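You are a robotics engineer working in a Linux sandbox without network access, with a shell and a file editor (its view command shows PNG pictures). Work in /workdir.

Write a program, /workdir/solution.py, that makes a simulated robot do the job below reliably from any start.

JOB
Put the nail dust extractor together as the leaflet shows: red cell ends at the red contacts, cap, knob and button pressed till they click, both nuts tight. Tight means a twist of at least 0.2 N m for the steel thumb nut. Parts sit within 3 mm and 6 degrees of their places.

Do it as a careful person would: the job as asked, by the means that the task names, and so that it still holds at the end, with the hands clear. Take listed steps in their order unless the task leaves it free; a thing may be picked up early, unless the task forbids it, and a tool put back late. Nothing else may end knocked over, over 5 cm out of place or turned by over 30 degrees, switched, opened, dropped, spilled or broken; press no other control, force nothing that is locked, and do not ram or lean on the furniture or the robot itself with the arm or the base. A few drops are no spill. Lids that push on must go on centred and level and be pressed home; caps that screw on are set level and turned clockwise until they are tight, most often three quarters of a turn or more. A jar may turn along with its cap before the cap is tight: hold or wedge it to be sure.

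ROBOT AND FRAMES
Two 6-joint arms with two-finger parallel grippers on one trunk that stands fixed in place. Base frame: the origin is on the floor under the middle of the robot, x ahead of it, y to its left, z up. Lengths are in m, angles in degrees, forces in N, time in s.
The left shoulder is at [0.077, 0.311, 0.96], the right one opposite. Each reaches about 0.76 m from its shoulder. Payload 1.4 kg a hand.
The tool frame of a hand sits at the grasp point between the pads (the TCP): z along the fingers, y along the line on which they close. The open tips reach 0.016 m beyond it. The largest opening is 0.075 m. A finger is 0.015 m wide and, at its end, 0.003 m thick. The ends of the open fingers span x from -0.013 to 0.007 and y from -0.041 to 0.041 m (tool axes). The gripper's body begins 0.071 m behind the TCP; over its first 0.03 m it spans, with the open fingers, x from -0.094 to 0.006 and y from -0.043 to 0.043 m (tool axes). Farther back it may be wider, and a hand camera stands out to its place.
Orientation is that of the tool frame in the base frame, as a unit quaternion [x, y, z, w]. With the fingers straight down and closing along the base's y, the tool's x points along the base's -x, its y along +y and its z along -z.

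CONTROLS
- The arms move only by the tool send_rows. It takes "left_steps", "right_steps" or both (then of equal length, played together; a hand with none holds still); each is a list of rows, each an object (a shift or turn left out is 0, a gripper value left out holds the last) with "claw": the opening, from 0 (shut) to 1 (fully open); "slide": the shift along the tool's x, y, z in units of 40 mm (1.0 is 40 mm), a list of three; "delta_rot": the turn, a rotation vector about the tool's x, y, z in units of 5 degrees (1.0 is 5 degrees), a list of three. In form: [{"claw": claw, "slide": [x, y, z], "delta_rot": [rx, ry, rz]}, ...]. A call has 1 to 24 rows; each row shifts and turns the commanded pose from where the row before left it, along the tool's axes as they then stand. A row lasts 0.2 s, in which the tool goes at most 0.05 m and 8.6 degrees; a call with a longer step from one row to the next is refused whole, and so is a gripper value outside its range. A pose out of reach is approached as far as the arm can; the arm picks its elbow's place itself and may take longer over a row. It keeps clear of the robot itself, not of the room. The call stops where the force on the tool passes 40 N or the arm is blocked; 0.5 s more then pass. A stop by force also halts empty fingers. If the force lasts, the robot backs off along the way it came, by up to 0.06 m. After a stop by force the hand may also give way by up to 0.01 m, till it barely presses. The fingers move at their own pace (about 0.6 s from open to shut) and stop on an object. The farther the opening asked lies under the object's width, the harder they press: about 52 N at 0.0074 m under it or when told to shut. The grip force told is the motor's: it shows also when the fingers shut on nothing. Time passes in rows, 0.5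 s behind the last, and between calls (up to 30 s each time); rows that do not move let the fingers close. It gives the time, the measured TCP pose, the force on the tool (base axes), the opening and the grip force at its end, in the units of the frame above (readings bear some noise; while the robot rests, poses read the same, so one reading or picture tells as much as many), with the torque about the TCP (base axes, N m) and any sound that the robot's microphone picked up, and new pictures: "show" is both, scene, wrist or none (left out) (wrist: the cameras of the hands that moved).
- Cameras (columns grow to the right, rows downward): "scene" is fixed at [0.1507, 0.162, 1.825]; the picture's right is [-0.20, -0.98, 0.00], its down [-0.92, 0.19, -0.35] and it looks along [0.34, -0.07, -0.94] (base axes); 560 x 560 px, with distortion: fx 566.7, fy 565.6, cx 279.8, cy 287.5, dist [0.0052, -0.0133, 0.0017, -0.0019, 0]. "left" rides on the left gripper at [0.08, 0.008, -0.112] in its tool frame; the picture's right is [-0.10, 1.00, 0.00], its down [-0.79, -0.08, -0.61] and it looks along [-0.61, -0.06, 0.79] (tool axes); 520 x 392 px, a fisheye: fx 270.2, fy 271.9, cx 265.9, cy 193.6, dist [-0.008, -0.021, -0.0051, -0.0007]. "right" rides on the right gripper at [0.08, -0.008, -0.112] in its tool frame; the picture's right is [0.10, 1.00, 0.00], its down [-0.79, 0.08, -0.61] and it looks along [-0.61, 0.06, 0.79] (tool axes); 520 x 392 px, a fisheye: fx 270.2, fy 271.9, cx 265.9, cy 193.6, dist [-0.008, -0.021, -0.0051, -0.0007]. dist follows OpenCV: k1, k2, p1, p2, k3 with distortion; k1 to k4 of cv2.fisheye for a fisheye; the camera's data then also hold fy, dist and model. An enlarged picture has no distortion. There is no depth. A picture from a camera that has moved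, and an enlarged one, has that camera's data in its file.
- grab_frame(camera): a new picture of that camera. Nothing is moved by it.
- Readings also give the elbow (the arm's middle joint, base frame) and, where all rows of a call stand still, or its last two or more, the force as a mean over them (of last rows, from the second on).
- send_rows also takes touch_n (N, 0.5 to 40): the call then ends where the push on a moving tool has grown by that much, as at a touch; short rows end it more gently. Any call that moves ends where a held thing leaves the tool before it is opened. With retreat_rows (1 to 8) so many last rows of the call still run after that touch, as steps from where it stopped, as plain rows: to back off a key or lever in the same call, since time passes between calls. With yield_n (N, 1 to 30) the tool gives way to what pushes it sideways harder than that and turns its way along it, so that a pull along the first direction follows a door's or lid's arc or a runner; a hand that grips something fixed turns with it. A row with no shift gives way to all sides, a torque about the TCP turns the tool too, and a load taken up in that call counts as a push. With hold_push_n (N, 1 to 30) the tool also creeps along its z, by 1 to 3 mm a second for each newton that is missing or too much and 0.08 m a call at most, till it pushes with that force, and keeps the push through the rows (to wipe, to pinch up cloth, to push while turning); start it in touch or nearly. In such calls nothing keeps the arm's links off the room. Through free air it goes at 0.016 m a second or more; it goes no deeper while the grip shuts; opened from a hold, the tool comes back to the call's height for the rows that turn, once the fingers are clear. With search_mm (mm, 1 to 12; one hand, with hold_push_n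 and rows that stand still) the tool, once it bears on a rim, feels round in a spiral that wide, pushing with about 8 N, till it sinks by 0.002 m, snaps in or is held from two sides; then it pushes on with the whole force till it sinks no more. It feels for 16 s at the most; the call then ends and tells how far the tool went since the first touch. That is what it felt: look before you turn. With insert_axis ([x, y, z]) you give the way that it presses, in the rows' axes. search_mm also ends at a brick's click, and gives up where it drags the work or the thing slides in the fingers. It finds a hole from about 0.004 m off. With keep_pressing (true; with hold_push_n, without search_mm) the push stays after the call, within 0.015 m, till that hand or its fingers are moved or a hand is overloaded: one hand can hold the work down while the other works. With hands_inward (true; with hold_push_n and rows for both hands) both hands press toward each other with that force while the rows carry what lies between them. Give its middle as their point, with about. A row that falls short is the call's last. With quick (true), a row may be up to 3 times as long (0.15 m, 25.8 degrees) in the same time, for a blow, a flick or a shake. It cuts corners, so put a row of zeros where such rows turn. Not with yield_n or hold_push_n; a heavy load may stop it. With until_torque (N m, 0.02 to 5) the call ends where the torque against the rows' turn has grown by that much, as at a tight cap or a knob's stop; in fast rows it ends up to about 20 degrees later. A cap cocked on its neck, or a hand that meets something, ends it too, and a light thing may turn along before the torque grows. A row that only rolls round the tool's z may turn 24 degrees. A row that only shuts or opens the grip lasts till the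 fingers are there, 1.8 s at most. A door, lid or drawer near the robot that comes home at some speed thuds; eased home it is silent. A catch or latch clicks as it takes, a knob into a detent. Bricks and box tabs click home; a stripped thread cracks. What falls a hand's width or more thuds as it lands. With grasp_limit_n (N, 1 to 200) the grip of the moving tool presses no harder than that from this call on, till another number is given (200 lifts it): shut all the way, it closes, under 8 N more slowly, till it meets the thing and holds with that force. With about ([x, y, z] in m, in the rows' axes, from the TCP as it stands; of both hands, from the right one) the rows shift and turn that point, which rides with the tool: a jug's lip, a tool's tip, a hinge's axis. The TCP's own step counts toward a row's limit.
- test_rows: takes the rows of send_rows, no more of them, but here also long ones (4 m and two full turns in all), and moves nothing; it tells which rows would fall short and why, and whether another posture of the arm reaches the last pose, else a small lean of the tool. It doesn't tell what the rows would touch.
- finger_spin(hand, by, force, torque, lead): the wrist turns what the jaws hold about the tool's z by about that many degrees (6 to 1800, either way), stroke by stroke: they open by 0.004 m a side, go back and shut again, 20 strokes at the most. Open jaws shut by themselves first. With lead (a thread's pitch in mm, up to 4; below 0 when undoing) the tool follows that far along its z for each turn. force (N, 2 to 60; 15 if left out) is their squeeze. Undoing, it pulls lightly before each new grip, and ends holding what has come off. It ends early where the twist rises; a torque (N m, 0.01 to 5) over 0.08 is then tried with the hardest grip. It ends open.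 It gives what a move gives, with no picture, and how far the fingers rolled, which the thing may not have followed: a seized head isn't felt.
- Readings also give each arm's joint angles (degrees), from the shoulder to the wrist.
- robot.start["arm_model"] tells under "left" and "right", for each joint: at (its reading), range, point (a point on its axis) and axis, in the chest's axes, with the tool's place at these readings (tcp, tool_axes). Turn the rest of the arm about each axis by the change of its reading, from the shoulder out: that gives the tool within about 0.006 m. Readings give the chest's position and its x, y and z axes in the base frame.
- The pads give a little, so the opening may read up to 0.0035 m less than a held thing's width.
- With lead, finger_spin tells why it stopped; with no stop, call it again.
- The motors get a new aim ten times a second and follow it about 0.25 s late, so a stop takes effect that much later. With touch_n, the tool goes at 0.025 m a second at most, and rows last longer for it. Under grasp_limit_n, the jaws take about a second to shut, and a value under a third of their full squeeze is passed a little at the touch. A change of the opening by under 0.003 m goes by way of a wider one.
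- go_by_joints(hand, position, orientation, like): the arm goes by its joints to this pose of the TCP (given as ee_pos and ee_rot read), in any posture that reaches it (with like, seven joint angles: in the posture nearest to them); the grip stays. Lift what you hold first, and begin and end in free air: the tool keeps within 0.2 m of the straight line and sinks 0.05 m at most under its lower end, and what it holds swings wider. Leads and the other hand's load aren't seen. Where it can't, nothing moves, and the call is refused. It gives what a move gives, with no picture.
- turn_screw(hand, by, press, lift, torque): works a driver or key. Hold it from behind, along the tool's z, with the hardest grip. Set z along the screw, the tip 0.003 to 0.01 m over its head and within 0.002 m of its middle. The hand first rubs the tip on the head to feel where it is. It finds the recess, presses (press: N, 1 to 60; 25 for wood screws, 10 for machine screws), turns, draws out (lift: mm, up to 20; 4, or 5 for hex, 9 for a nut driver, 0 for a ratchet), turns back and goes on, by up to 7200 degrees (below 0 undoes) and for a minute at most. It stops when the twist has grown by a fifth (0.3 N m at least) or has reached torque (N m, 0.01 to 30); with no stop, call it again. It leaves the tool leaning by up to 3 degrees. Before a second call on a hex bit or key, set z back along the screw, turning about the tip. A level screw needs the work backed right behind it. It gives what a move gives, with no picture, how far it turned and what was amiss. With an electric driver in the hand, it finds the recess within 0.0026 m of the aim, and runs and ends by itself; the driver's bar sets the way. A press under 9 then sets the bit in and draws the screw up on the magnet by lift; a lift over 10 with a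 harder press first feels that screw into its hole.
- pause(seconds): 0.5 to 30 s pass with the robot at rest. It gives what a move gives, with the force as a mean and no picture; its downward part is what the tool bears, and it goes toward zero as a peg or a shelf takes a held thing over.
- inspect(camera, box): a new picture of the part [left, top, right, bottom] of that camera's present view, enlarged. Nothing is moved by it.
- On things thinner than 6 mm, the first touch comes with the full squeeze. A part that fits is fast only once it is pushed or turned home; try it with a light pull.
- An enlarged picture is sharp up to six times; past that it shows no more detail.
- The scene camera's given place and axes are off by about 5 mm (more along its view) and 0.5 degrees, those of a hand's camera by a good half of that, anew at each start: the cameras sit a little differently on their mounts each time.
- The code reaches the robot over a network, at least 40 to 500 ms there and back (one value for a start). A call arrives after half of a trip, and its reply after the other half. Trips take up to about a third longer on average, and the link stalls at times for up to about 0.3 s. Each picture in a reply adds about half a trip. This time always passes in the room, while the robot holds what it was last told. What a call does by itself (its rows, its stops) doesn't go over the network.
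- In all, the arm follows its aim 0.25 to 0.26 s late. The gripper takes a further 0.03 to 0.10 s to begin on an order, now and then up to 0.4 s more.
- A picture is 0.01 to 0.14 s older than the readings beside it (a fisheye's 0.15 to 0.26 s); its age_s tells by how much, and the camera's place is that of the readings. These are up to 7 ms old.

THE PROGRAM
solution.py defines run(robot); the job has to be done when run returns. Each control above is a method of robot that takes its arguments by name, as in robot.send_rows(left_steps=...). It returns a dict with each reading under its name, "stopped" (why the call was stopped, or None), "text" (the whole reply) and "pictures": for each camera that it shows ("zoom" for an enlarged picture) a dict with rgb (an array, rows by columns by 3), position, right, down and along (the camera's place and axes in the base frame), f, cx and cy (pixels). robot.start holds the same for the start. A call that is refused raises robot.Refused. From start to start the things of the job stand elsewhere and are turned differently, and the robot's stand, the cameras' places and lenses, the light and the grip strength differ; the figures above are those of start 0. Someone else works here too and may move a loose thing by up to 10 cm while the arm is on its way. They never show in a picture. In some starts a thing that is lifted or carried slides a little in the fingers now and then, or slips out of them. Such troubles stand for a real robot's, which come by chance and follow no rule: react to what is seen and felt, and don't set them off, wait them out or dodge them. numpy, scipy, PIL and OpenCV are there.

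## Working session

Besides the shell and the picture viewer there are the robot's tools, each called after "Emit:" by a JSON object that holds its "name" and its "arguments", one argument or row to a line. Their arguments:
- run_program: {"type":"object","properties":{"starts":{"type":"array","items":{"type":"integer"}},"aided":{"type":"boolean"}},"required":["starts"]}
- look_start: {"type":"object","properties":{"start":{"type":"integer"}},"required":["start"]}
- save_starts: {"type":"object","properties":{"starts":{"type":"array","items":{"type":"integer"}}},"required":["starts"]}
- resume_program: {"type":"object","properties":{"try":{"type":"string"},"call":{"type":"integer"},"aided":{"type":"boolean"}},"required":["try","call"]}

Start 0 reads:
time_s: 0.0
left_ee_pos: [0.2629, 0.4613, 0.9964]
left_ee_rot: [-0.009, 1.0, -0.001, -0.01]
left_contact_force: [0.6, 0.8, 0.2]
left_moment: [-0.04, 0.02, -0.01]
left_grip_width: 0.075
left_grasp_force: 0.0
left_joint angles: [-33.0, 6.0, 0.0, 94.7, 80.2, 90.4, -32.1]
left_elbow: [0.1, 0.3259, 1.223]
right_ee_pos: [0.305, -0.1322, 0.9713]
right_ee_rot: [-0.007, 1.0, 0.011, 0.002]
right_contact_force: [0.0, -0.5, 0.2]
right_moment: [0.04, 0.03, 0.0]
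right_grip_width: 0.075
right_grasp_force: 0.1
right_joint angles: [29.7, 12.9, 0.0, 92.2, 74.1, 89.0, 28.9]
right_elbow: [0.128, -0.2607, 1.2171]
chest position: [-0.0, -0.0002, 0.96]
chest axes: [[1.0, 0.0004, 0.0], [-0.0004, 1.0, 0.0], [0.0, 0.0, 1.0]]
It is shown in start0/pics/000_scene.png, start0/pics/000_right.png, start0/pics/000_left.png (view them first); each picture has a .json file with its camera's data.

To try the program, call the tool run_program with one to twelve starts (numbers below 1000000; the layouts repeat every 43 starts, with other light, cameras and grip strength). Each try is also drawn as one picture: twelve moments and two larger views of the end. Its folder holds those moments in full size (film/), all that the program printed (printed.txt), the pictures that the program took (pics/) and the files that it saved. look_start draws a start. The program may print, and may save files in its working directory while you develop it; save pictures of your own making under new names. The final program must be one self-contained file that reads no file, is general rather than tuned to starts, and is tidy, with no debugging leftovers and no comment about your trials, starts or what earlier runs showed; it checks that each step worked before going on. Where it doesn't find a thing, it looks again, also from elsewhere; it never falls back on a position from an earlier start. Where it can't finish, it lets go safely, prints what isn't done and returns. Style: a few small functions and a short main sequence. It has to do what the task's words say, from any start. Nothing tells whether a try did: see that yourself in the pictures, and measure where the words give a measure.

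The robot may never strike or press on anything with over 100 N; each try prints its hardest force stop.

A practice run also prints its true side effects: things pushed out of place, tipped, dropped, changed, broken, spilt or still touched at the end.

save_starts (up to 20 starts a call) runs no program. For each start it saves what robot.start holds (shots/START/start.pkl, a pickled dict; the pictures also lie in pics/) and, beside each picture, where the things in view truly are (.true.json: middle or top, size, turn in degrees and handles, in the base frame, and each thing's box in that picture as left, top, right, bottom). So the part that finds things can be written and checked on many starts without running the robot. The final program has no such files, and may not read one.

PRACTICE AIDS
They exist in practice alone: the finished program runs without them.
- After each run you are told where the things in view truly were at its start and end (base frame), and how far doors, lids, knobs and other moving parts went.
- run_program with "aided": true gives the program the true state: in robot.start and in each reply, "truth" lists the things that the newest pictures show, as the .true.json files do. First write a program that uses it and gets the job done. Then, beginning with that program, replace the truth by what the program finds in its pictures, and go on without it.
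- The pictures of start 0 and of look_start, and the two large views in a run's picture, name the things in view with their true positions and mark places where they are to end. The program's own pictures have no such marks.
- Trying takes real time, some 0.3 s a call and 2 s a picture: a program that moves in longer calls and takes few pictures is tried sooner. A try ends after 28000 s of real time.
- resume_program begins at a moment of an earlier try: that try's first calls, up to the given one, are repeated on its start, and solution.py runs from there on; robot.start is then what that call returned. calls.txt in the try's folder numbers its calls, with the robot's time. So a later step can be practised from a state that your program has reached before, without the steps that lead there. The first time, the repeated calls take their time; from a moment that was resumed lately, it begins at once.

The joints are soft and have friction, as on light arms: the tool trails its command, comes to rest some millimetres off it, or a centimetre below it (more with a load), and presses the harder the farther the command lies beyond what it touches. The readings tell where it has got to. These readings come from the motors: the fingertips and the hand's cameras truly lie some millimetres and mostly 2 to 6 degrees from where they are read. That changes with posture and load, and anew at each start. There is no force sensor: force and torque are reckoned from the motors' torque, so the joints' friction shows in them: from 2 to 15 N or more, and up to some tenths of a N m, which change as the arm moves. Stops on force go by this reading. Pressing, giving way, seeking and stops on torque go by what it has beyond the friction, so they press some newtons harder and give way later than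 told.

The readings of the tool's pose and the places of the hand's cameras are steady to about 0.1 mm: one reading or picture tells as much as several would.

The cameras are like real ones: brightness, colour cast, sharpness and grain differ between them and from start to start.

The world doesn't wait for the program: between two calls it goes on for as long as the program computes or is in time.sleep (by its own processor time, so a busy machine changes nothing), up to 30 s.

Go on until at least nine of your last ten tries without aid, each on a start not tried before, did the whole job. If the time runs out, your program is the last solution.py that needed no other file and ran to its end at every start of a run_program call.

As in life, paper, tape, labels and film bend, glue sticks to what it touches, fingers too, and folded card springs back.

```bash
cd /workdir; ls -laR . | head -50; cat start0/pics/*.json
```

```text
.:
total 16
drwxr-xr-x  4 agent agent 4096 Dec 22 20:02 .
drwxr-xr-x 22 root  root  4096 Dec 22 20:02 ..
drwxr-xr-x  2 agent agent 4096 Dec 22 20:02 pics
drwxr-xr-x  3 agent agent 4096 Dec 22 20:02 start0

./pics:
total 8
drwxr-xr-x 2 agent agent 4096 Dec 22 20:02 .
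drwxr-xr-x 4 agent agent 4096 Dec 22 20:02 ..

./start0:
total 12
drwxr-xr-x 3 agent agent 4096 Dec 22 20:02 .
drwxr-xr-x 4 agent agent 4096 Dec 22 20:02 ..
drwxr-xr-x 2 agent agent 4096 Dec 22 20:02 pics

./start0/pics:
total 1088
drwxr-xr-x 2 agent agent   4096 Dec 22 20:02 .
drwxr-xr-x 3 agent agent   4096 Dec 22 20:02 ..
-rw-r--r-- 1 agent agent    277 Jan  1  1970 000_left.json
-rw-r--r-- 1 agent agent 345134 Jan  1  1970 000_left.png
-rw-r--r-- 1 agent agent    275 Jan  1  1970 000_right.json
-rw-r--r-- 1 agent agent 302956 Jan  1  1970 000_right.png
-rw-r--r-- 1 agent agent    276 Jan  1  1970 000_scene.json
-rw-r--r-- 1 agent agent 439235 Jan  1  1970 000_scene.png
{"position": [0.1839, 0.4685, 1.1106], "right": [0.0819, 0.9966, -0.0031], "down": [0.7983, -0.0638, 0.5989], "along": [0.5967, -0.0516, -0.8009], "f": 270.2, "cx": 265.9, "cy": 193.6, "fy": 271.9, "dist": [-0.008, -0.021, -0.0051, -0.0007], "model": "fisheye", "age_s": 0.177}{"position": [0.2255, -0.143, 1.0811], "right": [-0.1109, 0.9936, 0.0231], "down": [0.7823, 0.0729, 0.6186], "along": [0.6129, 0.0867, -0.7854], "f": 270.2, "cx": 265.9, "cy": 193.6, "fy": 271.9, "dist": [-0.008, -0.021, -0.0051, -0.0007], "model": "fisheye", "age_s": 0.194}{"position": [0.1507, 0.162, 1.825], "right": [-0.2009, -0.9796, 0.0], "down": [-0.9177, 0.1882, -0.3499], "along": [0.3427, -0.0703, -0.9368], "f": 566.7, "cx": 279.8, "cy": 287.5, "fy": 565.6, "dist": [0.0052, -0.0133, 0.0017, -0.0019, 0], "model": "radial", "age_s": 0.113}
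```

View /workdir/start0/pics/000_scene.png

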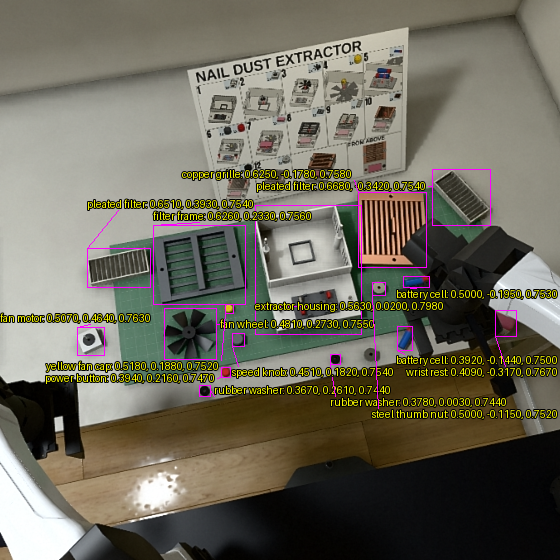

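View /workdir/start0/pics/000_right.png

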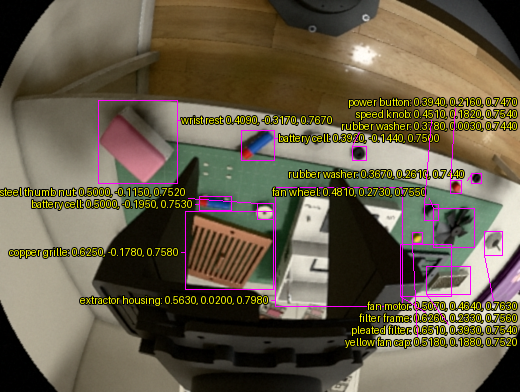

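View /workdir/start0/pics/000_left.png

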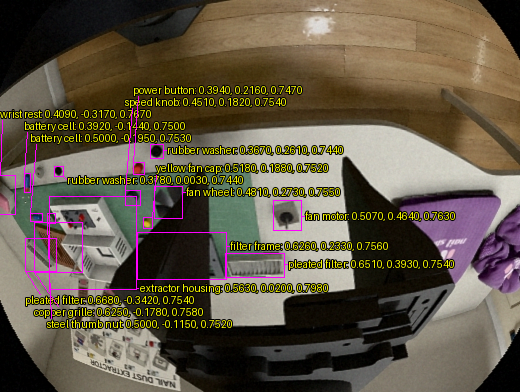

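Emit:
{"name": "save_starts", "arguments": {
  "starts": [0,1,2,3,4,5,6,7,8,9,10,11,12,13,14,15,16,17,18,19]
}}

```text
shots/0: start.pkl, pics/000_scene.true.json, pics/000_right.true.json, pics/000_left.true.json
shots/1: start.pkl, pics/000_scene.true.json, pics/000_right.true.json, pics/000_left.true.json
shots/2: start.pkl, pics/000_scene.true.json, pics/000_right.true.json, pics/000_left.true.json
shots/3: start.pkl, pics/000_scene.true.json, pics/000_right.true.json, pics/000_left.true.json
shots/4: start.pkl, pics/000_scene.true.json, pics/000_right.true.json, pics/000_left.true.json
shots/5: start.pkl, pics/000_scene.true.json, pics/000_right.true.json, pics/000_left.true.json
shots/6: start.pkl, pics/000_scene.true.json, pics/000_right.true.json, pics/000_left.true.json
shots/7: start.pkl, pics/000_scene.true.json, pics/000_right.true.json, pics/000_left.true.json
shots/8: start.pkl, pics/000_scene.true.json, pics/000_right.true.json, pics/000_left.true.json
shots/9: start.pkl, pics/000_scene.true.json, pics/000_right.true.json, pics/000_left.true.json
shots/10: start.pkl, pics/000_scene.true.json, pics/000_right.true.json, pics/000_left.true.json
shots/11: start.pkl, pics/000_scene.true.json, pics/000_right.true.json, pics/000_left.true.json
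shots/12: start.pkl, pics/000_scene.true.json, pics/000_right.true.json, pics/000_left.true.json
shots/13: start.pkl, pics/000_scene.true.json, pics/000_right.true.json, pics/000_left.true.json
shots/14: start.pkl, pics/000_scene.true.json, pics/000_right.true.json, pics/000_left.true.json
shots/15: start.pkl, pics/000_scene.true.json, pics/000_right.true.json, pics/000_left.true.json
shots/16: start.pkl, pics/000_scene.true.json, pics/000_right.true.json, pics/000_left.true.json
shots/17: start.pkl, pics/000_scene.true.json, pics/000_right.true.json, pics/000_left.true.json
shots/18: start.pkl, pics/000_scene.true.json, pics/000_right.true.json, pics/000_left.true.json
shots/19: start.pkl, pics/000_scene.true.json, pics/000_right.true.json, pics/000_left.true.json
```

```bash
cd /workdir; cat > solution.py <<'EOF'
import numpy as np
def run(robot):
    print(robot.start.keys())
    print(robot.start.get("text"))
    print(robot.start.get("truth"))
    for box in ([185,20,415,250],[190,55,305,170],[295,30,410,145],[200,110,315,225],[300,100,415,215],[245,195,375,345],[140,210,280,400],[340,160,520,380]):
        r=robot.inspect(camera="scene",box=box)
        print(r["text"], r["pictures"]["zoom"]["rgb"].shape)
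EOF
nproc; free -g; python3 -c "import cv2, scipy, numpy; print(cv2.__version__, scipy.__version__, numpy.__version__)"; pip list 2>/dev/null
```

```text
2
               total        used        free      shared  buff/cache   available
Mem:               3           0           3           0           0           3
Swap:              0           0           0
4.12.0 1.16.1 2.3.5
```

Emit:
{"name": "run_program", "arguments": {
  "starts": [0],
  "aided": true
}}

```text
start 0: the program ran to its end; ended at 1 s after 8 calls; force stops 0; side effects: none; picture: runs/002_start0/film.png
truly, at the start (base frame, m): extractor housing middle [0.563, 0.02, 0.798], turned -90.0 degrees; fan motor middle [0.507, 0.464, 0.763], turned 16.0 degrees; fan wheel middle [0.481, 0.273, 0.755], turned -85.0 degrees; battery cell middle [0.5, -0.195, 0.753], turned -90.0 degrees; battery cell middle [0.392, -0.144, 0.75], turned -42.0 degrees; wrist rest middle [0.409, -0.317, 0.767], turned 50.0 degrees; filter frame middle [0.626, 0.233, 0.756], turned -90.0 degrees; pleated filter middle [0.651, 0.393, 0.754], turned -178.0 degrees; pleated filter middle [0.668, -0.342, 0.754], turned -66.0 degrees; copper grille middle [0.625, -0.178, 0.758], turned -13.0 degrees; rubber washer middle [0.367, 0.261, 0.744], turned -148.0 degrees; rubber washer middle [0.378, 0.003, 0.744], turned -142.0 degrees; yellow fan cap middle [0.518, 0.188, 0.752], turned 90.0 degrees; speed knob middle [0.451, 0.182, 0.754], turned -73.0 degrees; power button middle [0.394, 0.216, 0.747], turned 108.0 degrees; steel thumb nut middle [0.5, -0.115, 0.752], turned 90.0 degrees
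truly, at the end (base frame, m): extractor housing middle [0.563, 0.02, 0.798], turned -90.0 degrees; fan motor middle [0.507, 0.464, 0.763], turned 16.0 degrees; fan wheel middle [0.481, 0.273, 0.755], turned -85.0 degrees; battery cell middle [0.5, -0.195, 0.753], turned -90.0 degrees; battery cell middle [0.392, -0.144, 0.75], turned -42.0 degrees; wrist rest middle [0.409, -0.317, 0.767], turned 50.0 degrees; filter frame middle [0.626, 0.233, 0.756], turned -90.0 degrees; pleated filter middle [0.651, 0.393, 0.754], turned -178.0 degrees; pleated filter middle [0.668, -0.342, 0.754], turned -66.0 degrees; copper grille middle [0.625, -0.178, 0.758], turned -13.0 degrees; rubber washer middle [0.367, 0.261, 0.744], turned -148.0 degrees; rubber washer middle [0.378, 0.003, 0.744], turned -142.0 degrees; yellow fan cap middle [0.518, 0.188, 0.752], turned 90.0 degrees; speed knob middle [0.451, 0.182, 0.754], turned -73.0 degrees; power button middle [0.394, 0.216, 0.747], turned 108.0 degrees; steel thumb nut middle [0.5, -0.115, 0.752], turned 90.0 degrees
': 'fan wheel', 'centre': [0.481, 0.273, 0.755], 'size': [0.1, 0.102, 0.018], 'yaw': -85.0, 'tilt': 0, 'foot_top_z': [0.746, 0.764]}, {'name': 'battery cell', 'centre': [0.5, -0.195, 0.753], 'size': [0.05, 0.014, 0.014], 'yaw': -90.0, 'tilt': 0, 'foot_top_z': [0.746, 0.76]}, {'name': 'battery cell', 'centre': [0.392, -0.144, 0.75], 'size': [0.05, 0.014, 0.014], 'yaw': -42.0, 'tilt': 10, 'foot_top_z': [0.739, 0.761]}, {'name': 'wrist rest', 'centre': [0.409, -0.317, 0.767], 'size': [0.096, 0.056, 0.042], 'yaw': 50.0, 'tilt': 0, 'foot_top_z': [0.746, 0.788]}, {'name': 'filter frame', 'centre': [0.626, 0.233, 0.756], 'size': [0.168, 0.14, 0.02], 'yaw': -90.0, 'tilt': 0, 'foot_top_z': [0.746, 0.765]}, {'name': 'pleated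 filter', 'centre': [0.651, 0.393, 0.754], 'size': [0.054, 0.119, 0.016], 'yaw': -178.0, 'tilt': 0, 'foot_top_z': [0.746, 0.762]}, {'name': 'pleated filter', 'centre': [0.668, -0.342, 0.754], 'size': [0.054, 0.119, 0.016], 'yaw': -66.0, 'tilt': 0, 'foot_top_z': [0.746, 0.762]}, {'name': 'copper grille', 'centre': [0.625, -0.178, 0.758], 'size': [0.168, 0.14, 0.025], 'yaw': -13.0, 'tilt': 0, 'foot_top_z': [0.746, 0.771]}, {'name': 'rubber washer', 'centre': [0.367, 0.261, 0.744], 'size': [0.019, 0.019, 0.008], 'yaw': -148.0, 'tilt': 0, 'foot_top_z': [0.74, 0.748]}, {'name': 'rubber washer', 'centre': [0.378, 0.003, 0.744], 'size': [0.019, 0.019, 0.008], 'yaw': -142.0, 'tilt': 0, 'foot_top_z': [0.74, 0.748]}, {'name': 'yellow fan cap', 'centre': [0.518, 0.188, 0.752], 'size': [0.016, 0.016, 0.012], 'yaw': 90.0, 'tilt': 0, 'foot_top_z': [0.746, 0.758]}, {'name': 'speed knob', 'centre': [0.451, 0.182, 0.754], 'size': [0.024, 0.024, 0.017], 'yaw': -73.0, 'tilt': 0, 'foot_top_z': [0.746, 0.763]}, {'name': 'power button', 'centre': [0.394, 0.216, 0.747], 'size': [0.017, 0.017, 0.014], 'yaw': 108.0, 'tilt': 0, 'foot_top_z': [0.74, 0.754]}, {'name': 'steel thumb nut', 'centre': [0.5, -0.115, 0.752], 'size': [0.026, 0.026, 0.013], 'yaw': 90.0, 'tilt': 0, 'foot_top_z': [0.746, 0.759]}]
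2.42 times; it has an f, cx and cy of its own (560, 560, 3)
4.85 times; it has an f, cx and cy of its own (560, 560, 3)
4.84 times; it has an f, cx and cy of its own (560, 560, 3)
4.85 times; it has an f, cx and cy of its own (560, 560, 3)
4.84 times; it has an f, cx and cy of its own (560, 560, 3)
3.72 times; it has an f, cx and cy of its own (560, 560, 3)
2.94 times; it has an f, cx and cy of its own (560, 560, 3)
2.54 times; it has an f, cx and cy of its own (560, 560, 3)
```

```bash
cd /workdir; ls -R runs | head -60; head -c 6000 runs/002_start0/printed.txt; cat shots/0/pics/000_scene.true.json
```

```text
runs:
002_start0

runs/002_start0:
calls.txt
film
film.png
pics
printed.txt
solution.py

runs/002_start0/film:
00_0s.png
01_0s.png
02_0s.png
03_0s.png
04_0s.png
05_0s.png
06_1s.png
07_1s.png
08_1s.png
09_1s.png
10_1s.png
11_1s.png

runs/002_start0/pics:
000_left.json
000_left.png
000_right.json
000_right.png
000_scene.json
000_scene.png
001_zoom.json
001_zoom.png
002_zoom.json
002_zoom.png
003_zoom.json
003_zoom.png
004_zoom.json
004_zoom.png
005_zoom.json
005_zoom.png
006_zoom.json
006_zoom.png
007_zoom.json
007_zoom.png
008_zoom.json
008_zoom.png
dict_keys(['stopped', 'text', 'time_s', 'left_ee_pos', 'left_ee_rot', 'left_contact_force', 'left_moment', 'left_grip_width', 'left_grasp_force', 'left_joint angles', 'left_elbow', 'right_ee_pos', 'right_ee_rot', 'right_contact_force', 'right_moment', 'right_grip_width', 'right_grasp_force', 'right_joint angles', 'right_elbow', 'chest position', 'chest axes', 'truth', 'pictures', 'arm_model'])
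time_s: 0.0
left_ee_pos: [0.2629, 0.4613, 0.9964]
left_ee_rot: [-0.009, 1.0, -0.001, -0.01]
left_contact_force: [0.6, 0.8, 0.2]
left_moment: [-0.04, 0.02, -0.01]
left_grip_width: 0.075
left_grasp_force: 0.0
left_joint angles: [-33.0, 6.0, 0.0, 94.7, 80.2, 90.4, -32.1]
left_elbow: [0.1, 0.3259, 1.223]
right_ee_pos: [0.305, -0.1322, 0.9713]
right_ee_rot: [-0.007, 1.0, 0.011, 0.002]
right_contact_force: [0.0, -0.5, 0.2]
right_moment: [0.04, 0.03, 0.0]
right_grip_width: 0.075
right_grasp_force: 0.1
right_joint angles: [29.7, 12.9, 0.0, 92.2, 74.1, 89.0, 28.9]
right_elbow: [0.128, -0.2607, 1.2171]
chest position: [-0.0, -0.0002, 0.96]
chest axes: [[1.0, 0.0004, 0.0], [-0.0004, 1.0, 0.0], [0.0, 0.0, 1.0]]
[{'name': 'extractor housing', 'centre': [0.563, 0.02, 0.798], 'size': [0.168, 0.23, 0.104], 'yaw': -90.0, 'tilt': 0, 'foot_top_z': [0.746, 0.85]}, {'name': 'fan motor', 'centre': [0.507, 0.464, 0.763], 'size': [0.038, 0.038, 0.046], 'yaw': 16.0, 'tilt': 0, 'foot_top_z': [0.74, 0.786]}, {'name': 'fan wheel', 'centre': [0.481, 0.273, 0.755], 'size': [0.1, 0.102, 0.018], 'yaw': -85.0, 'tilt': 0, 'foot_top_z': [0.746, 0.764]}, {'name': 'battery cell', 'centre': [0.5, -0.195, 0.753], 'size': [0.05, 0.014, 0.014], 'yaw': -90.0, 'tilt': 0, 'foot_top_z': [0.746, 0.76]}, {'name': 'battery cell', 'centre': [0.392, -0.144, 0.75], 'size': [0.05, 0.014, 0.014], 'yaw': -42.0, 'tilt': 10, 'foot_top_z': [0.739, 0.761]}, {'name': 'wrist rest', 'centre': [0.409, -0.317, 0.767], 'size': [0.096, 0.056, 0.042], 'yaw': 50.0, 'tilt': 0, 'foot_top_z': [0.746, 0.788]}, {'name': 'filter frame', 'centre': [0.626, 0.233, 0.756], 'size': [0.168, 0.14, 0.02], 'yaw': -90.0, 'tilt': 0, 'foot_top_z': [0.746, 0.765]}, {'name': 'pleated filter', 'centre': [0.651, 0.393, 0.754], 'size': [0.054, 0.119, 0.016],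 'yaw': -178.0, 'tilt': 0, 'foot_top_z': [0.746, 0.762]}, {'name': 'pleated filter', 'centre': [0.668, -0.342, 0.754], 'size': [0.054, 0.119, 0.016], 'yaw': -66.0, 'tilt': 0, 'foot_top_z': [0.746, 0.762]}, {'name': 'copper grille', 'centre': [0.625, -0.178, 0.758], 'size': [0.168, 0.14, 0.025], 'yaw': -13.0, 'tilt': 0, 'foot_top_z': [0.746, 0.771]}, {'name': 'rubber washer', 'centre': [0.367, 0.261, 0.744], 'size': [0.019, 0.019, 0.008], 'yaw': -148.0, 'tilt': 0, 'foot_top_z': [0.74, 0.748]}, {'name': 'rubber washer', 'centre': [0.378, 0.003, 0.744], 'size': [0.019, 0.019, 0.008], 'yaw': -142.0, 'tilt': 0, 'foot_top_z': [0.74, 0.748]}, {'name': 'yellow fan cap', 'centre': [0.518, 0.188, 0.752], 'size': [0.016, 0.016, 0.012], 'yaw': 90.0, 'tilt': 0, 'foot_top_z': [0.746, 0.758]}, {'name': 'speed knob', 'centre': [0.451, 0.182, 0.754], 'size': [0.024, 0.024, 0.017], 'yaw': -73.0, 'tilt': 0, 'foot_top_z': [0.746, 0.763]}, {'name': 'power button', 'centre': [0.394, 0.216, 0.747], 'size': [0.017, 0.017, 0.014], 'yaw': 108.0, 'tilt': 0, 'foot_top_z': [0.74, 0.754]}, {'name': 'steel thumb nut', 'centre': [0.5, -0.115, 0.752], 'size': [0.026, 0.026, 0.013], 'yaw': 90.0, 'tilt': 0, 'foot_top_z': [0.746, 0.759]}]
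2.42 times; it has an f, cx and cy of its own (560, 560, 3)
4.85 times; it has an f, cx and cy of its own (560, 560, 3)
4.84 times; it has an f, cx and cy of its own (560, 560, 3)
4.85 times; it has an f, cx and cy of its own (560, 560, 3)
4.84 times; it has an f, cx and cy of its own (560, 560, 3)
3.72 times; it has an f, cx and cy of its own (560, 560, 3)
2.94 times; it has an f, cx and cy of its own (560, 560, 3)
2.54 times; it has an f, cx and cy of its own (560, 560, 3)
{"time_s": 0.0, "things": [{"name": "extractor housing", "centre": [0.563, 0.02, 0.798], "size": [0.168, 0.23, 0.104], "yaw": -90.0, "tilt": 0, "foot_top_z": [0.746, 0.85], "box": [255, 205, 361, 334]}, {"name": "fan motor", "centre": [0.507, 0.464, 0.763], "size": [0.038, 0.038, 0.046], "yaw": 16.0, "tilt": 0, "foot_top_z": [0.74, 0.786], "box": [77, 327, 104, 355]}, {"name": "fan wheel", "centre": [0.481, 0.273, 0.755], "size": [0.1, 0.102, 0.018], "yaw": -85.0, "tilt": 0, "foot_top_z": [0.746, 0.764], "box": [164, 308, 216, 359]}, {"name": "battery cell", "centre": [0.5, -0.195, 0.753], "size": [0.05, 0.014, 0.014], "yaw": -90.0, "tilt": 0, "foot_top_z": [0.746, 0.76], "box": [403, 276, 429, 287]}, {"name": "battery cell", "centre": [0.392, -0.144, 0.75], "size": [0.05, 0.014, 0.014], "yaw": -42.0, "tilt": 10, "foot_top_z": [0.739, 0.761], "box": [397, 326, 412, 350]}, {"name": "wrist rest", "centre": [0.409, -0.317, 0.767], "size": [0.096, 0.056, 0.042], "yaw": 50.0, "tilt": 0, "foot_top_z": [0.746, 0.788], "box": [495, 310, 516, 336]}, {"name": "filter frame", "centre": [0.626, 0.233, 0.756], "size": [0.168, 0.14, 0.02], "yaw": -90.0, "tilt": 0, "foot_top_z": [0.746, 0.765], "box": [153, 225, 245, 304]}, {"name": "pleated filter", "centre": [0.651, 0.393, 0.754], "size": [0.054, 0.119, 0.016], "yaw":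 -178.0, "tilt": 0, "foot_top_z": [0.746, 0.762], "box": [87, 248, 150, 287]}, {"name": "pleated filter", "centre": [0.668, -0.342, 0.754], "size": [0.054, 0.119, 0.016], "yaw": -66.0, "tilt": 0, "foot_top_z": [0.746, 0.762], "box": [432, 169, 490, 225]}, {"name": "copper grille", "centre": [0.625, -0.178, 0.758], "size": [0.168, 0.14, 0.025], "yaw": -13.0, "tilt": 0, "foot_top_z": [0.746, 0.771], "box": [358, 192, 426, 267]}, {"name": "rubber washer", "centre": [0.367, 0.261, 0.744], "size": [0.019, 0.019, 0.008], "yaw": -148.0, "tilt": 0, "foot_top_z": [0.74, 0.748], "box": [199, 385, 210, 396]}, {"name": "rubber washer", "centre": [0.378, 0.003, 0.744], "size": [0.019, 0.019, 0.008], "yaw": -142.0, "tilt": 0, "foot_top_z": [0.74, 0.748], "box": [330, 354, 340, 364]}, {"name": "yellow fan cap", "centre": [0.518, 0.188, 0.752], "size": [0.016, 0.016, 0.012], "yaw": 90.0, "tilt": 0, "foot_top_z": [0.746, 0.758], "box": [225, 304, 233, 313]}, {"name": "speed knob", "centre": [0.451, 0.182, 0.754], "size": [0.024, 0.024, 0.017], "yaw": -73.0, "tilt": 0, "foot_top_z": [0.746, 0.763], "box": [232, 333, 244, 346]}, {"name": "power button", "centre": [0.394, 0.216, 0.747], "size": [0.017, 0.017, 0.014], "yaw": 108.0, "tilt": 0, "foot_top_z": [0.74, 0.754], "box": [221, 367, 230, 377]}, {"name": "steel thumb nut", "centre": [0.5, -0.115, 0.752], "size": [0.026, 0.026, 0.013], "yaw": 90.0, "tilt": 0, "foot_top_z": [0.746, 0.759], "box": [372, 282, 385, 295]}]}
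```

View /workdir/runs/002_start0/pics/001_zoom.png

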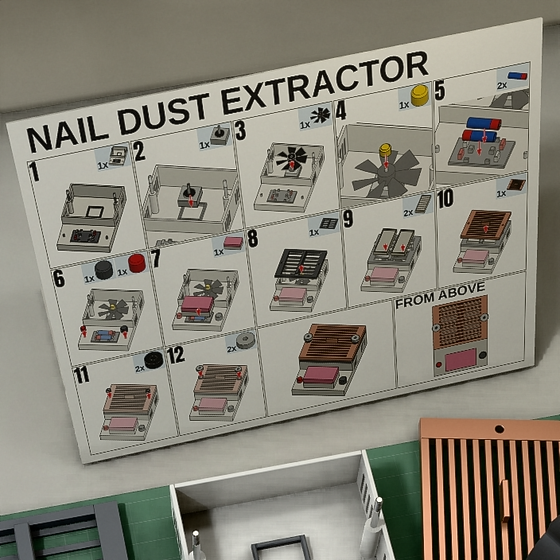

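View /workdir/runs/002_start0/pics/002_zoom.png

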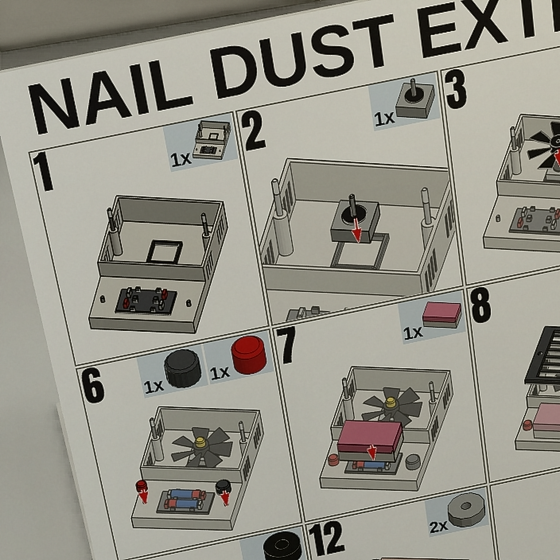

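View /workdir/runs/002_start0/pics/003_zoom.png

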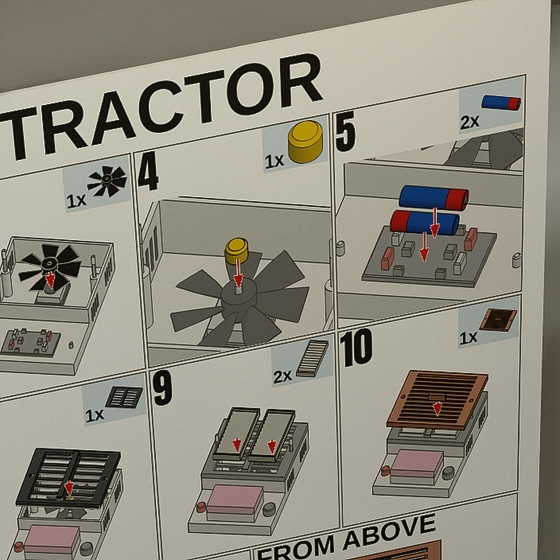

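View /workdir/runs/002_start0/pics/004_zoom.png

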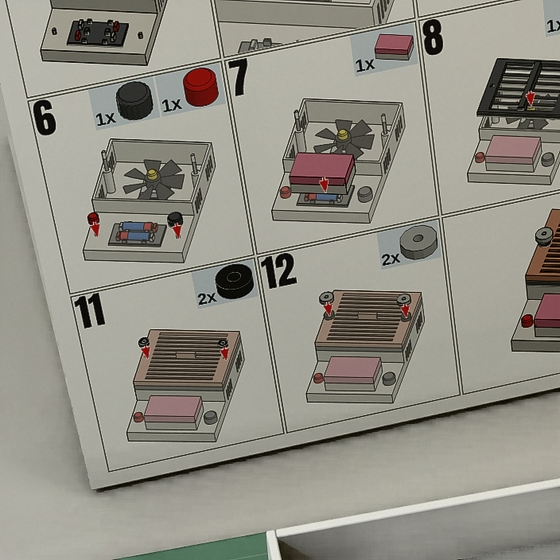

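View /workdir/runs/002_start0/pics/005_zoom.png

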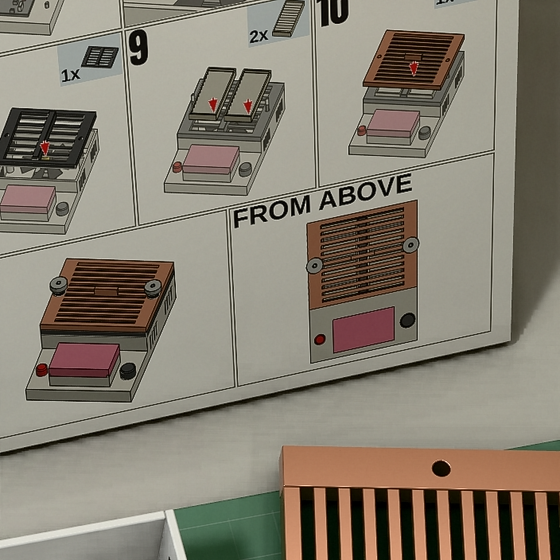

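View /workdir/runs/002_start0/pics/006_zoom.png

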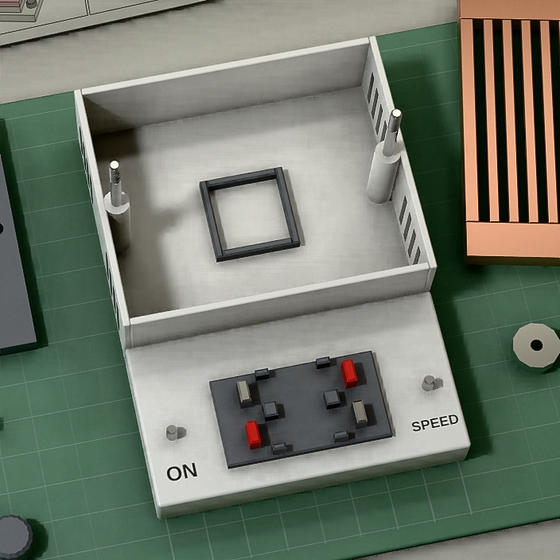

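View /workdir/runs/002_start0/pics/007_zoom.png

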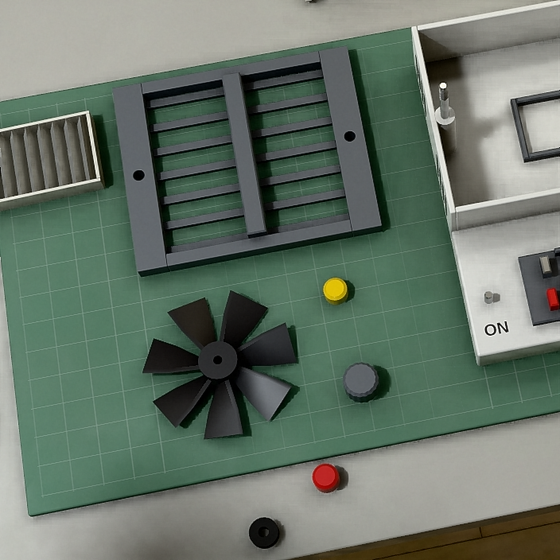

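View /workdir/runs/002_start0/pics/008_zoom.png

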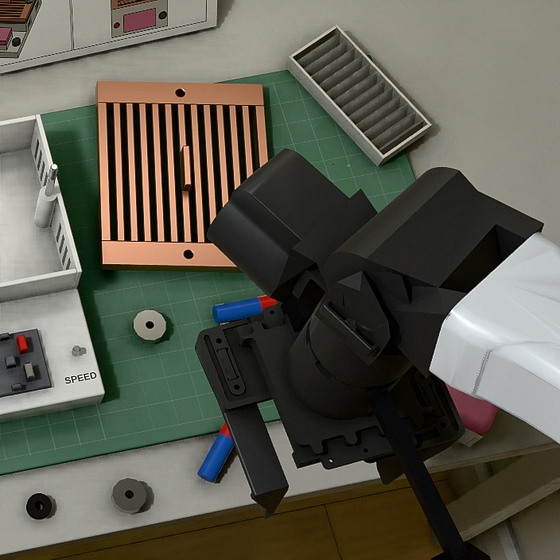

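View /workdir/runs/002_start0/film.png

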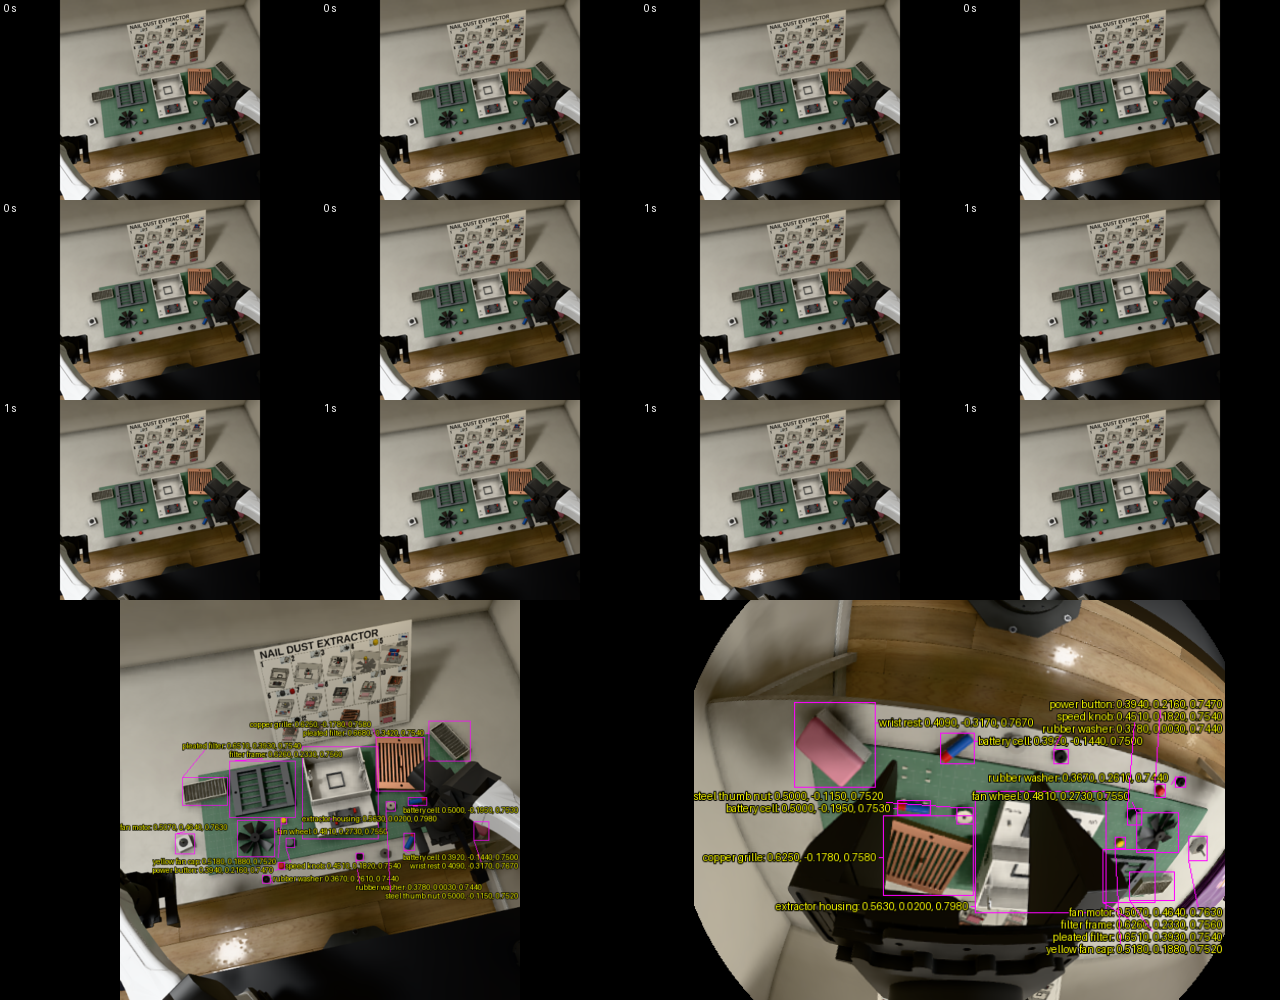

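```bash
cd /workdir; cat > lay.py <<'EOF'
import json,pickle,numpy as np,cv2,sys
ims=[]
for s in range(20):
    T={}
    allt=[]
    for c in ('scene','left','right'):
        for t in json.load(open(f'shots/{s}/pics/000_{c}.true.json'))['things']:
            k=(t['name'],tuple(t['centre']))
            if k not in T: T[k]=t
    st=pickle.load(open(f'shots/{s}/start.pkl','rb'))
    print(s,len(T),'chest',st['chest position'],st['chest axes'][0],'cam',np.round(st['pictures']['scene']['position'],2), [ (k[0],k[1],t['yaw']) for k,t in T.items() if 'hous' in k[0] or 'nut' in k[0]])
    ims.append(st['pictures']['scene']['rgb'])
print({k:(v if k!='rgb' else v.shape) for k,v in st['pictures']['left'].items()})
print(st['arm_model'])
for j in range(2):
    m=np.vstack([np.hstack(ims[j*6+i*3:j*6+i*3+3]) for i in range(2)])
    cv2.imwrite(f'/tmp/m{j}.png',m[:,:,::-1])
EOF
python3 lay.py
```

```text
0 16 chest [-0.0, -0.0002, 0.96] [1.0, 0.0004, 0.0] cam [0.15 0.16 1.82] [('extractor housing', (0.563, 0.02, 0.798), -90.0), ('steel thumb nut', (0.5, -0.115, 0.752), 90.0)]
1 16 chest [-0.0002, -0.0002, 0.96] [1.0, 0.0, 0.0] cam [0.03 0.76 1.26] [('extractor housing', (0.473, -0.018, 0.798), -89.0), ('steel thumb nut', (0.436, -0.139, 0.752), 34.0)]
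2 16 chest [0.0001, -0.0, 0.9601] [1.0, 0.0, 0.0] cam [0.21 1.14 1.64] [('extractor housing', (0.413, 0.07, 0.798), -90.0), ('steel thumb nut', (0.357, -0.056, 0.752), 41.0)]
3 16 chest [-0.0, -0.0003, 0.96] [1.0, 0.0, 0.0] cam [0.2  0.2  1.89] [('extractor housing', (0.53, -0.058, 0.798), -90.0), ('steel thumb nut', (0.467, -0.193, 0.752), 90.0)]
4 16 chest [-0.0, 0.0001, 0.96] [1.0, 0.0, 0.0] cam [0.09 0.86 1.21] [('extractor housing', (0.413, -0.08, 0.798), -90.0), ('steel thumb nut', (0.373, -0.213, 0.752), -125.0)]
5 16 chest [0.0001, -0.0001, 0.96] [1.0, 0.0004, 0.0] cam [0.02 0.73 1.42] [('extractor housing', (0.513, 0.02, 0.798), -90.0), ('steel thumb nut', (0.435, -0.105, 0.752), 150.0)]
6 16 chest [0.0001, -0.0001, 0.9602] [1.0, 0.0, 0.0] cam [-0.02  0.84  1.4 ] [('extractor housing', (0.463, 0.07, 0.798), -90.0), ('steel thumb nut', (0.423, -0.067, 0.752), 180.0)]
7 16 chest [0.0, -0.0, 0.9601] [1.0, 0.0004, 0.0] cam [ 0.08 -0.02  2.2 ] [('extractor housing', (0.469, 0.033, 0.798), -90.0), ('steel thumb nut', (0.406, -0.123, 0.752), 147.0)]
8 16 chest [0.0, -0.0001, 0.9599] [1.0, 0.0004, 0.0] cam [-0.07  0.87  1.21] [('extractor housing', (0.463, 0.07, 0.798), -90.0), ('steel thumb nut', (0.349, -0.043, 0.752), -11.0)]
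9 16 chest [0.0, 0.0, 0.9598] [1.0, 0.0004, 0.0] cam [-0.05  1.01  1.63] [('extractor housing', (0.413, -0.03, 0.798), -90.0), ('steel thumb nut', (0.35, -0.165, 0.752), 90.0)]
10 16 chest [-0.0001, 0.0, 0.9599] [1.0, 0.0, 0.0] cam [-0.51  0.73  2.24] [('extractor housing', (0.363, 0.02, 0.798), -90.0), ('steel thumb nut', (0.321, -0.148, 0.752), 152.0)]
11 16 chest [0.0, 0.0, 0.96] [1.0, 0.0004, 0.0] cam [0.08 0.29 1.84] [('extractor housing', (0.367, 0.07, 0.798), -92.0), ('steel thumb nut', (0.4, -0.065, 0.752), 90.0)]
12 16 chest [-0.0, 0.0001, 0.9598] [1.0, 0.0, 0.0] cam [ 0.21 -0.18  1.85] [('extractor housing', (0.563, 0.12, 0.798), -90.0), ('steel thumb nut', (0.484, -0.031, 0.752), 166.0)]
13 16 chest [0.0001, 0.0, 0.9599] [1.0, 0.0, 0.0] cam [0.   0.85 1.25] [('extractor housing', (0.413, -0.03, 0.798), -90.0), ('steel thumb nut', (0.35, -0.165, 0.752), 90.0)]
14 16 chest [-0.0, -0.0001, 0.96] [1.0, 0.0004, 0.0] cam [0.09 0.35 1.85] [('extractor housing', (0.463, 0.07, 0.798), -90.0), ('steel thumb nut', (0.409, -0.067, 0.752), 21.0)]
15 16 chest [0.0, 0.0001, 0.9601] [1.0, 0.0004, 0.0] cam [ 0.08 -0.2   2.15] [('extractor housing', (0.52, -0.005, 0.798), -91.0), ('steel thumb nut', (0.456, -0.139, 0.752), 89.0)]
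16 16 chest [0.0001, 0.0, 0.96] [1.0, 0.0, 0.0] cam [0.13 0.12 1.85] [('extractor housing', (0.413, -0.03, 0.798), -90.0), ('steel thumb nut', (0.35, -0.165, 0.752), 90.0)]
17 16 chest [0.0001, 0.0001, 0.96] [1.0, 0.0, 0.0] cam [0.23 0.06 1.89] [('extractor housing', (0.525, 0.026, 0.798), 85.0), ('steel thumb nut', (0.45, -0.115, 0.752), 90.0)]
18 16 chest [0.0001, -0.0, 0.96] [1.0, 0.0, 0.0] cam [0.39 0.82 1.29] [('extractor housing', (0.429, -0.072, 0.798), -90.0), ('steel thumb nut', (0.361, -0.227, 0.752), 160.0)]
19 16 chest [-0.0001, 0.0, 0.9599] [1.0, 0.0, 0.0] cam [0.17 0.94 1.13] [('extractor housing', (0.413, 0.02, 0.798), -90.0), ('steel thumb nut', (0.35, -0.115, 0.752), 90.0)]
{'position': array([0.2356, 0.114 , 1.0836]), 'right': array([ 0.1143,  0.9933, -0.0149]), 'down': array([ 0.7801, -0.0805,  0.6206]), 'along': array([ 0.6152, -0.0826, -0.784 ]), 'f': 270.2, 'cx': 265.9, 'cy': 193.6, 'fy': 271.9, 'dist': array([-0.008 , -0.021 , -0.0051, -0.0007]), 'model': 'fisheye', 'age_s': 0.21, 'rgb': (392, 520, 3)}
{'left': {'at': [33.08, 18.65, 0.0, 84.58, 75.93, 89.54, 32.16], 'range': [[-148.0, 173.0], [-88.0, 118.0], [0.0, 0.0], [2.0, 175.0], [-88.0, 88.0], [2.0, 178.0], [-118.0, 118.0]], 'point': [[0.06, 0.3, -0.0409], [0.0767, 0.2891, 0.0], [0.0767, 0.2891, 0.0], [0.1475, 0.243, 0.2501], [0.3588, 0.1053, 0.2525], [0.3929, 0.0832, 0.1791], [0.36, 0.1042, 0.1432]], 'axis': [[0.0, 0.0, -1.0], [0.5458, 0.8379, 0.0], [0.0, 0.0, 0.0], [0.5458, 0.8379, 0.0], [0.5458, 0.8379, 0.0], [0.8378, -0.5458, 0.0148], [-0.0079, 0.0149, 0.9999]], 'slides': [False, False, False, False, False, False, False], 'tcp': [0.3171, 0.103, 0.0118], 'tool_axes': [[-0.9998, 0.016, -0.0082], [0.0161, 0.9998, -0.0147], [0.0079, -0.0149, -0.9999]]}, 'right': {'at': [26.06, 7.31, 0.0, 91.34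, 80.34, 89.19, 25.68], 'range': [[-148.0, 173.0], [-88.0, 118.0], [0.0, 0.0], [2.0, 175.0], [-88.0, 88.0], [2.0, 178.0], [-118.0, 118.0]], 'point': [[0.06, -0.3, -0.0409], [0.078, -0.2912, 0.0], [0.078, -0.2912, 0.0], [0.1081, -0.2764, 0.2619], [0.3338, -0.166, 0.2843], [0.3705, -0.1481, 0.211], [0.3353, -0.1648, 0.175]], 'axis': [[0.0, 0.0, 1.0], [-0.4394, 0.8983, 0.0], [0.0, 0.0, 0.0], [-0.4394, 0.8983, 0.0], [-0.4394, 0.8983, 0.0], [-0.8982, -0.4393, -0.0176], [0.0096, 0.0204, -0.9997]], 'slides': [False, False, False, False, False, False, False], 'tcp': [0.2926, -0.1624, 0.0437], 'tool_axes': [[-0.9999, -0.0067, -0.0097], [-0.0069, 0.9998, 0.0204], [0.0096, 0.0204, -0.9997]]}}
```

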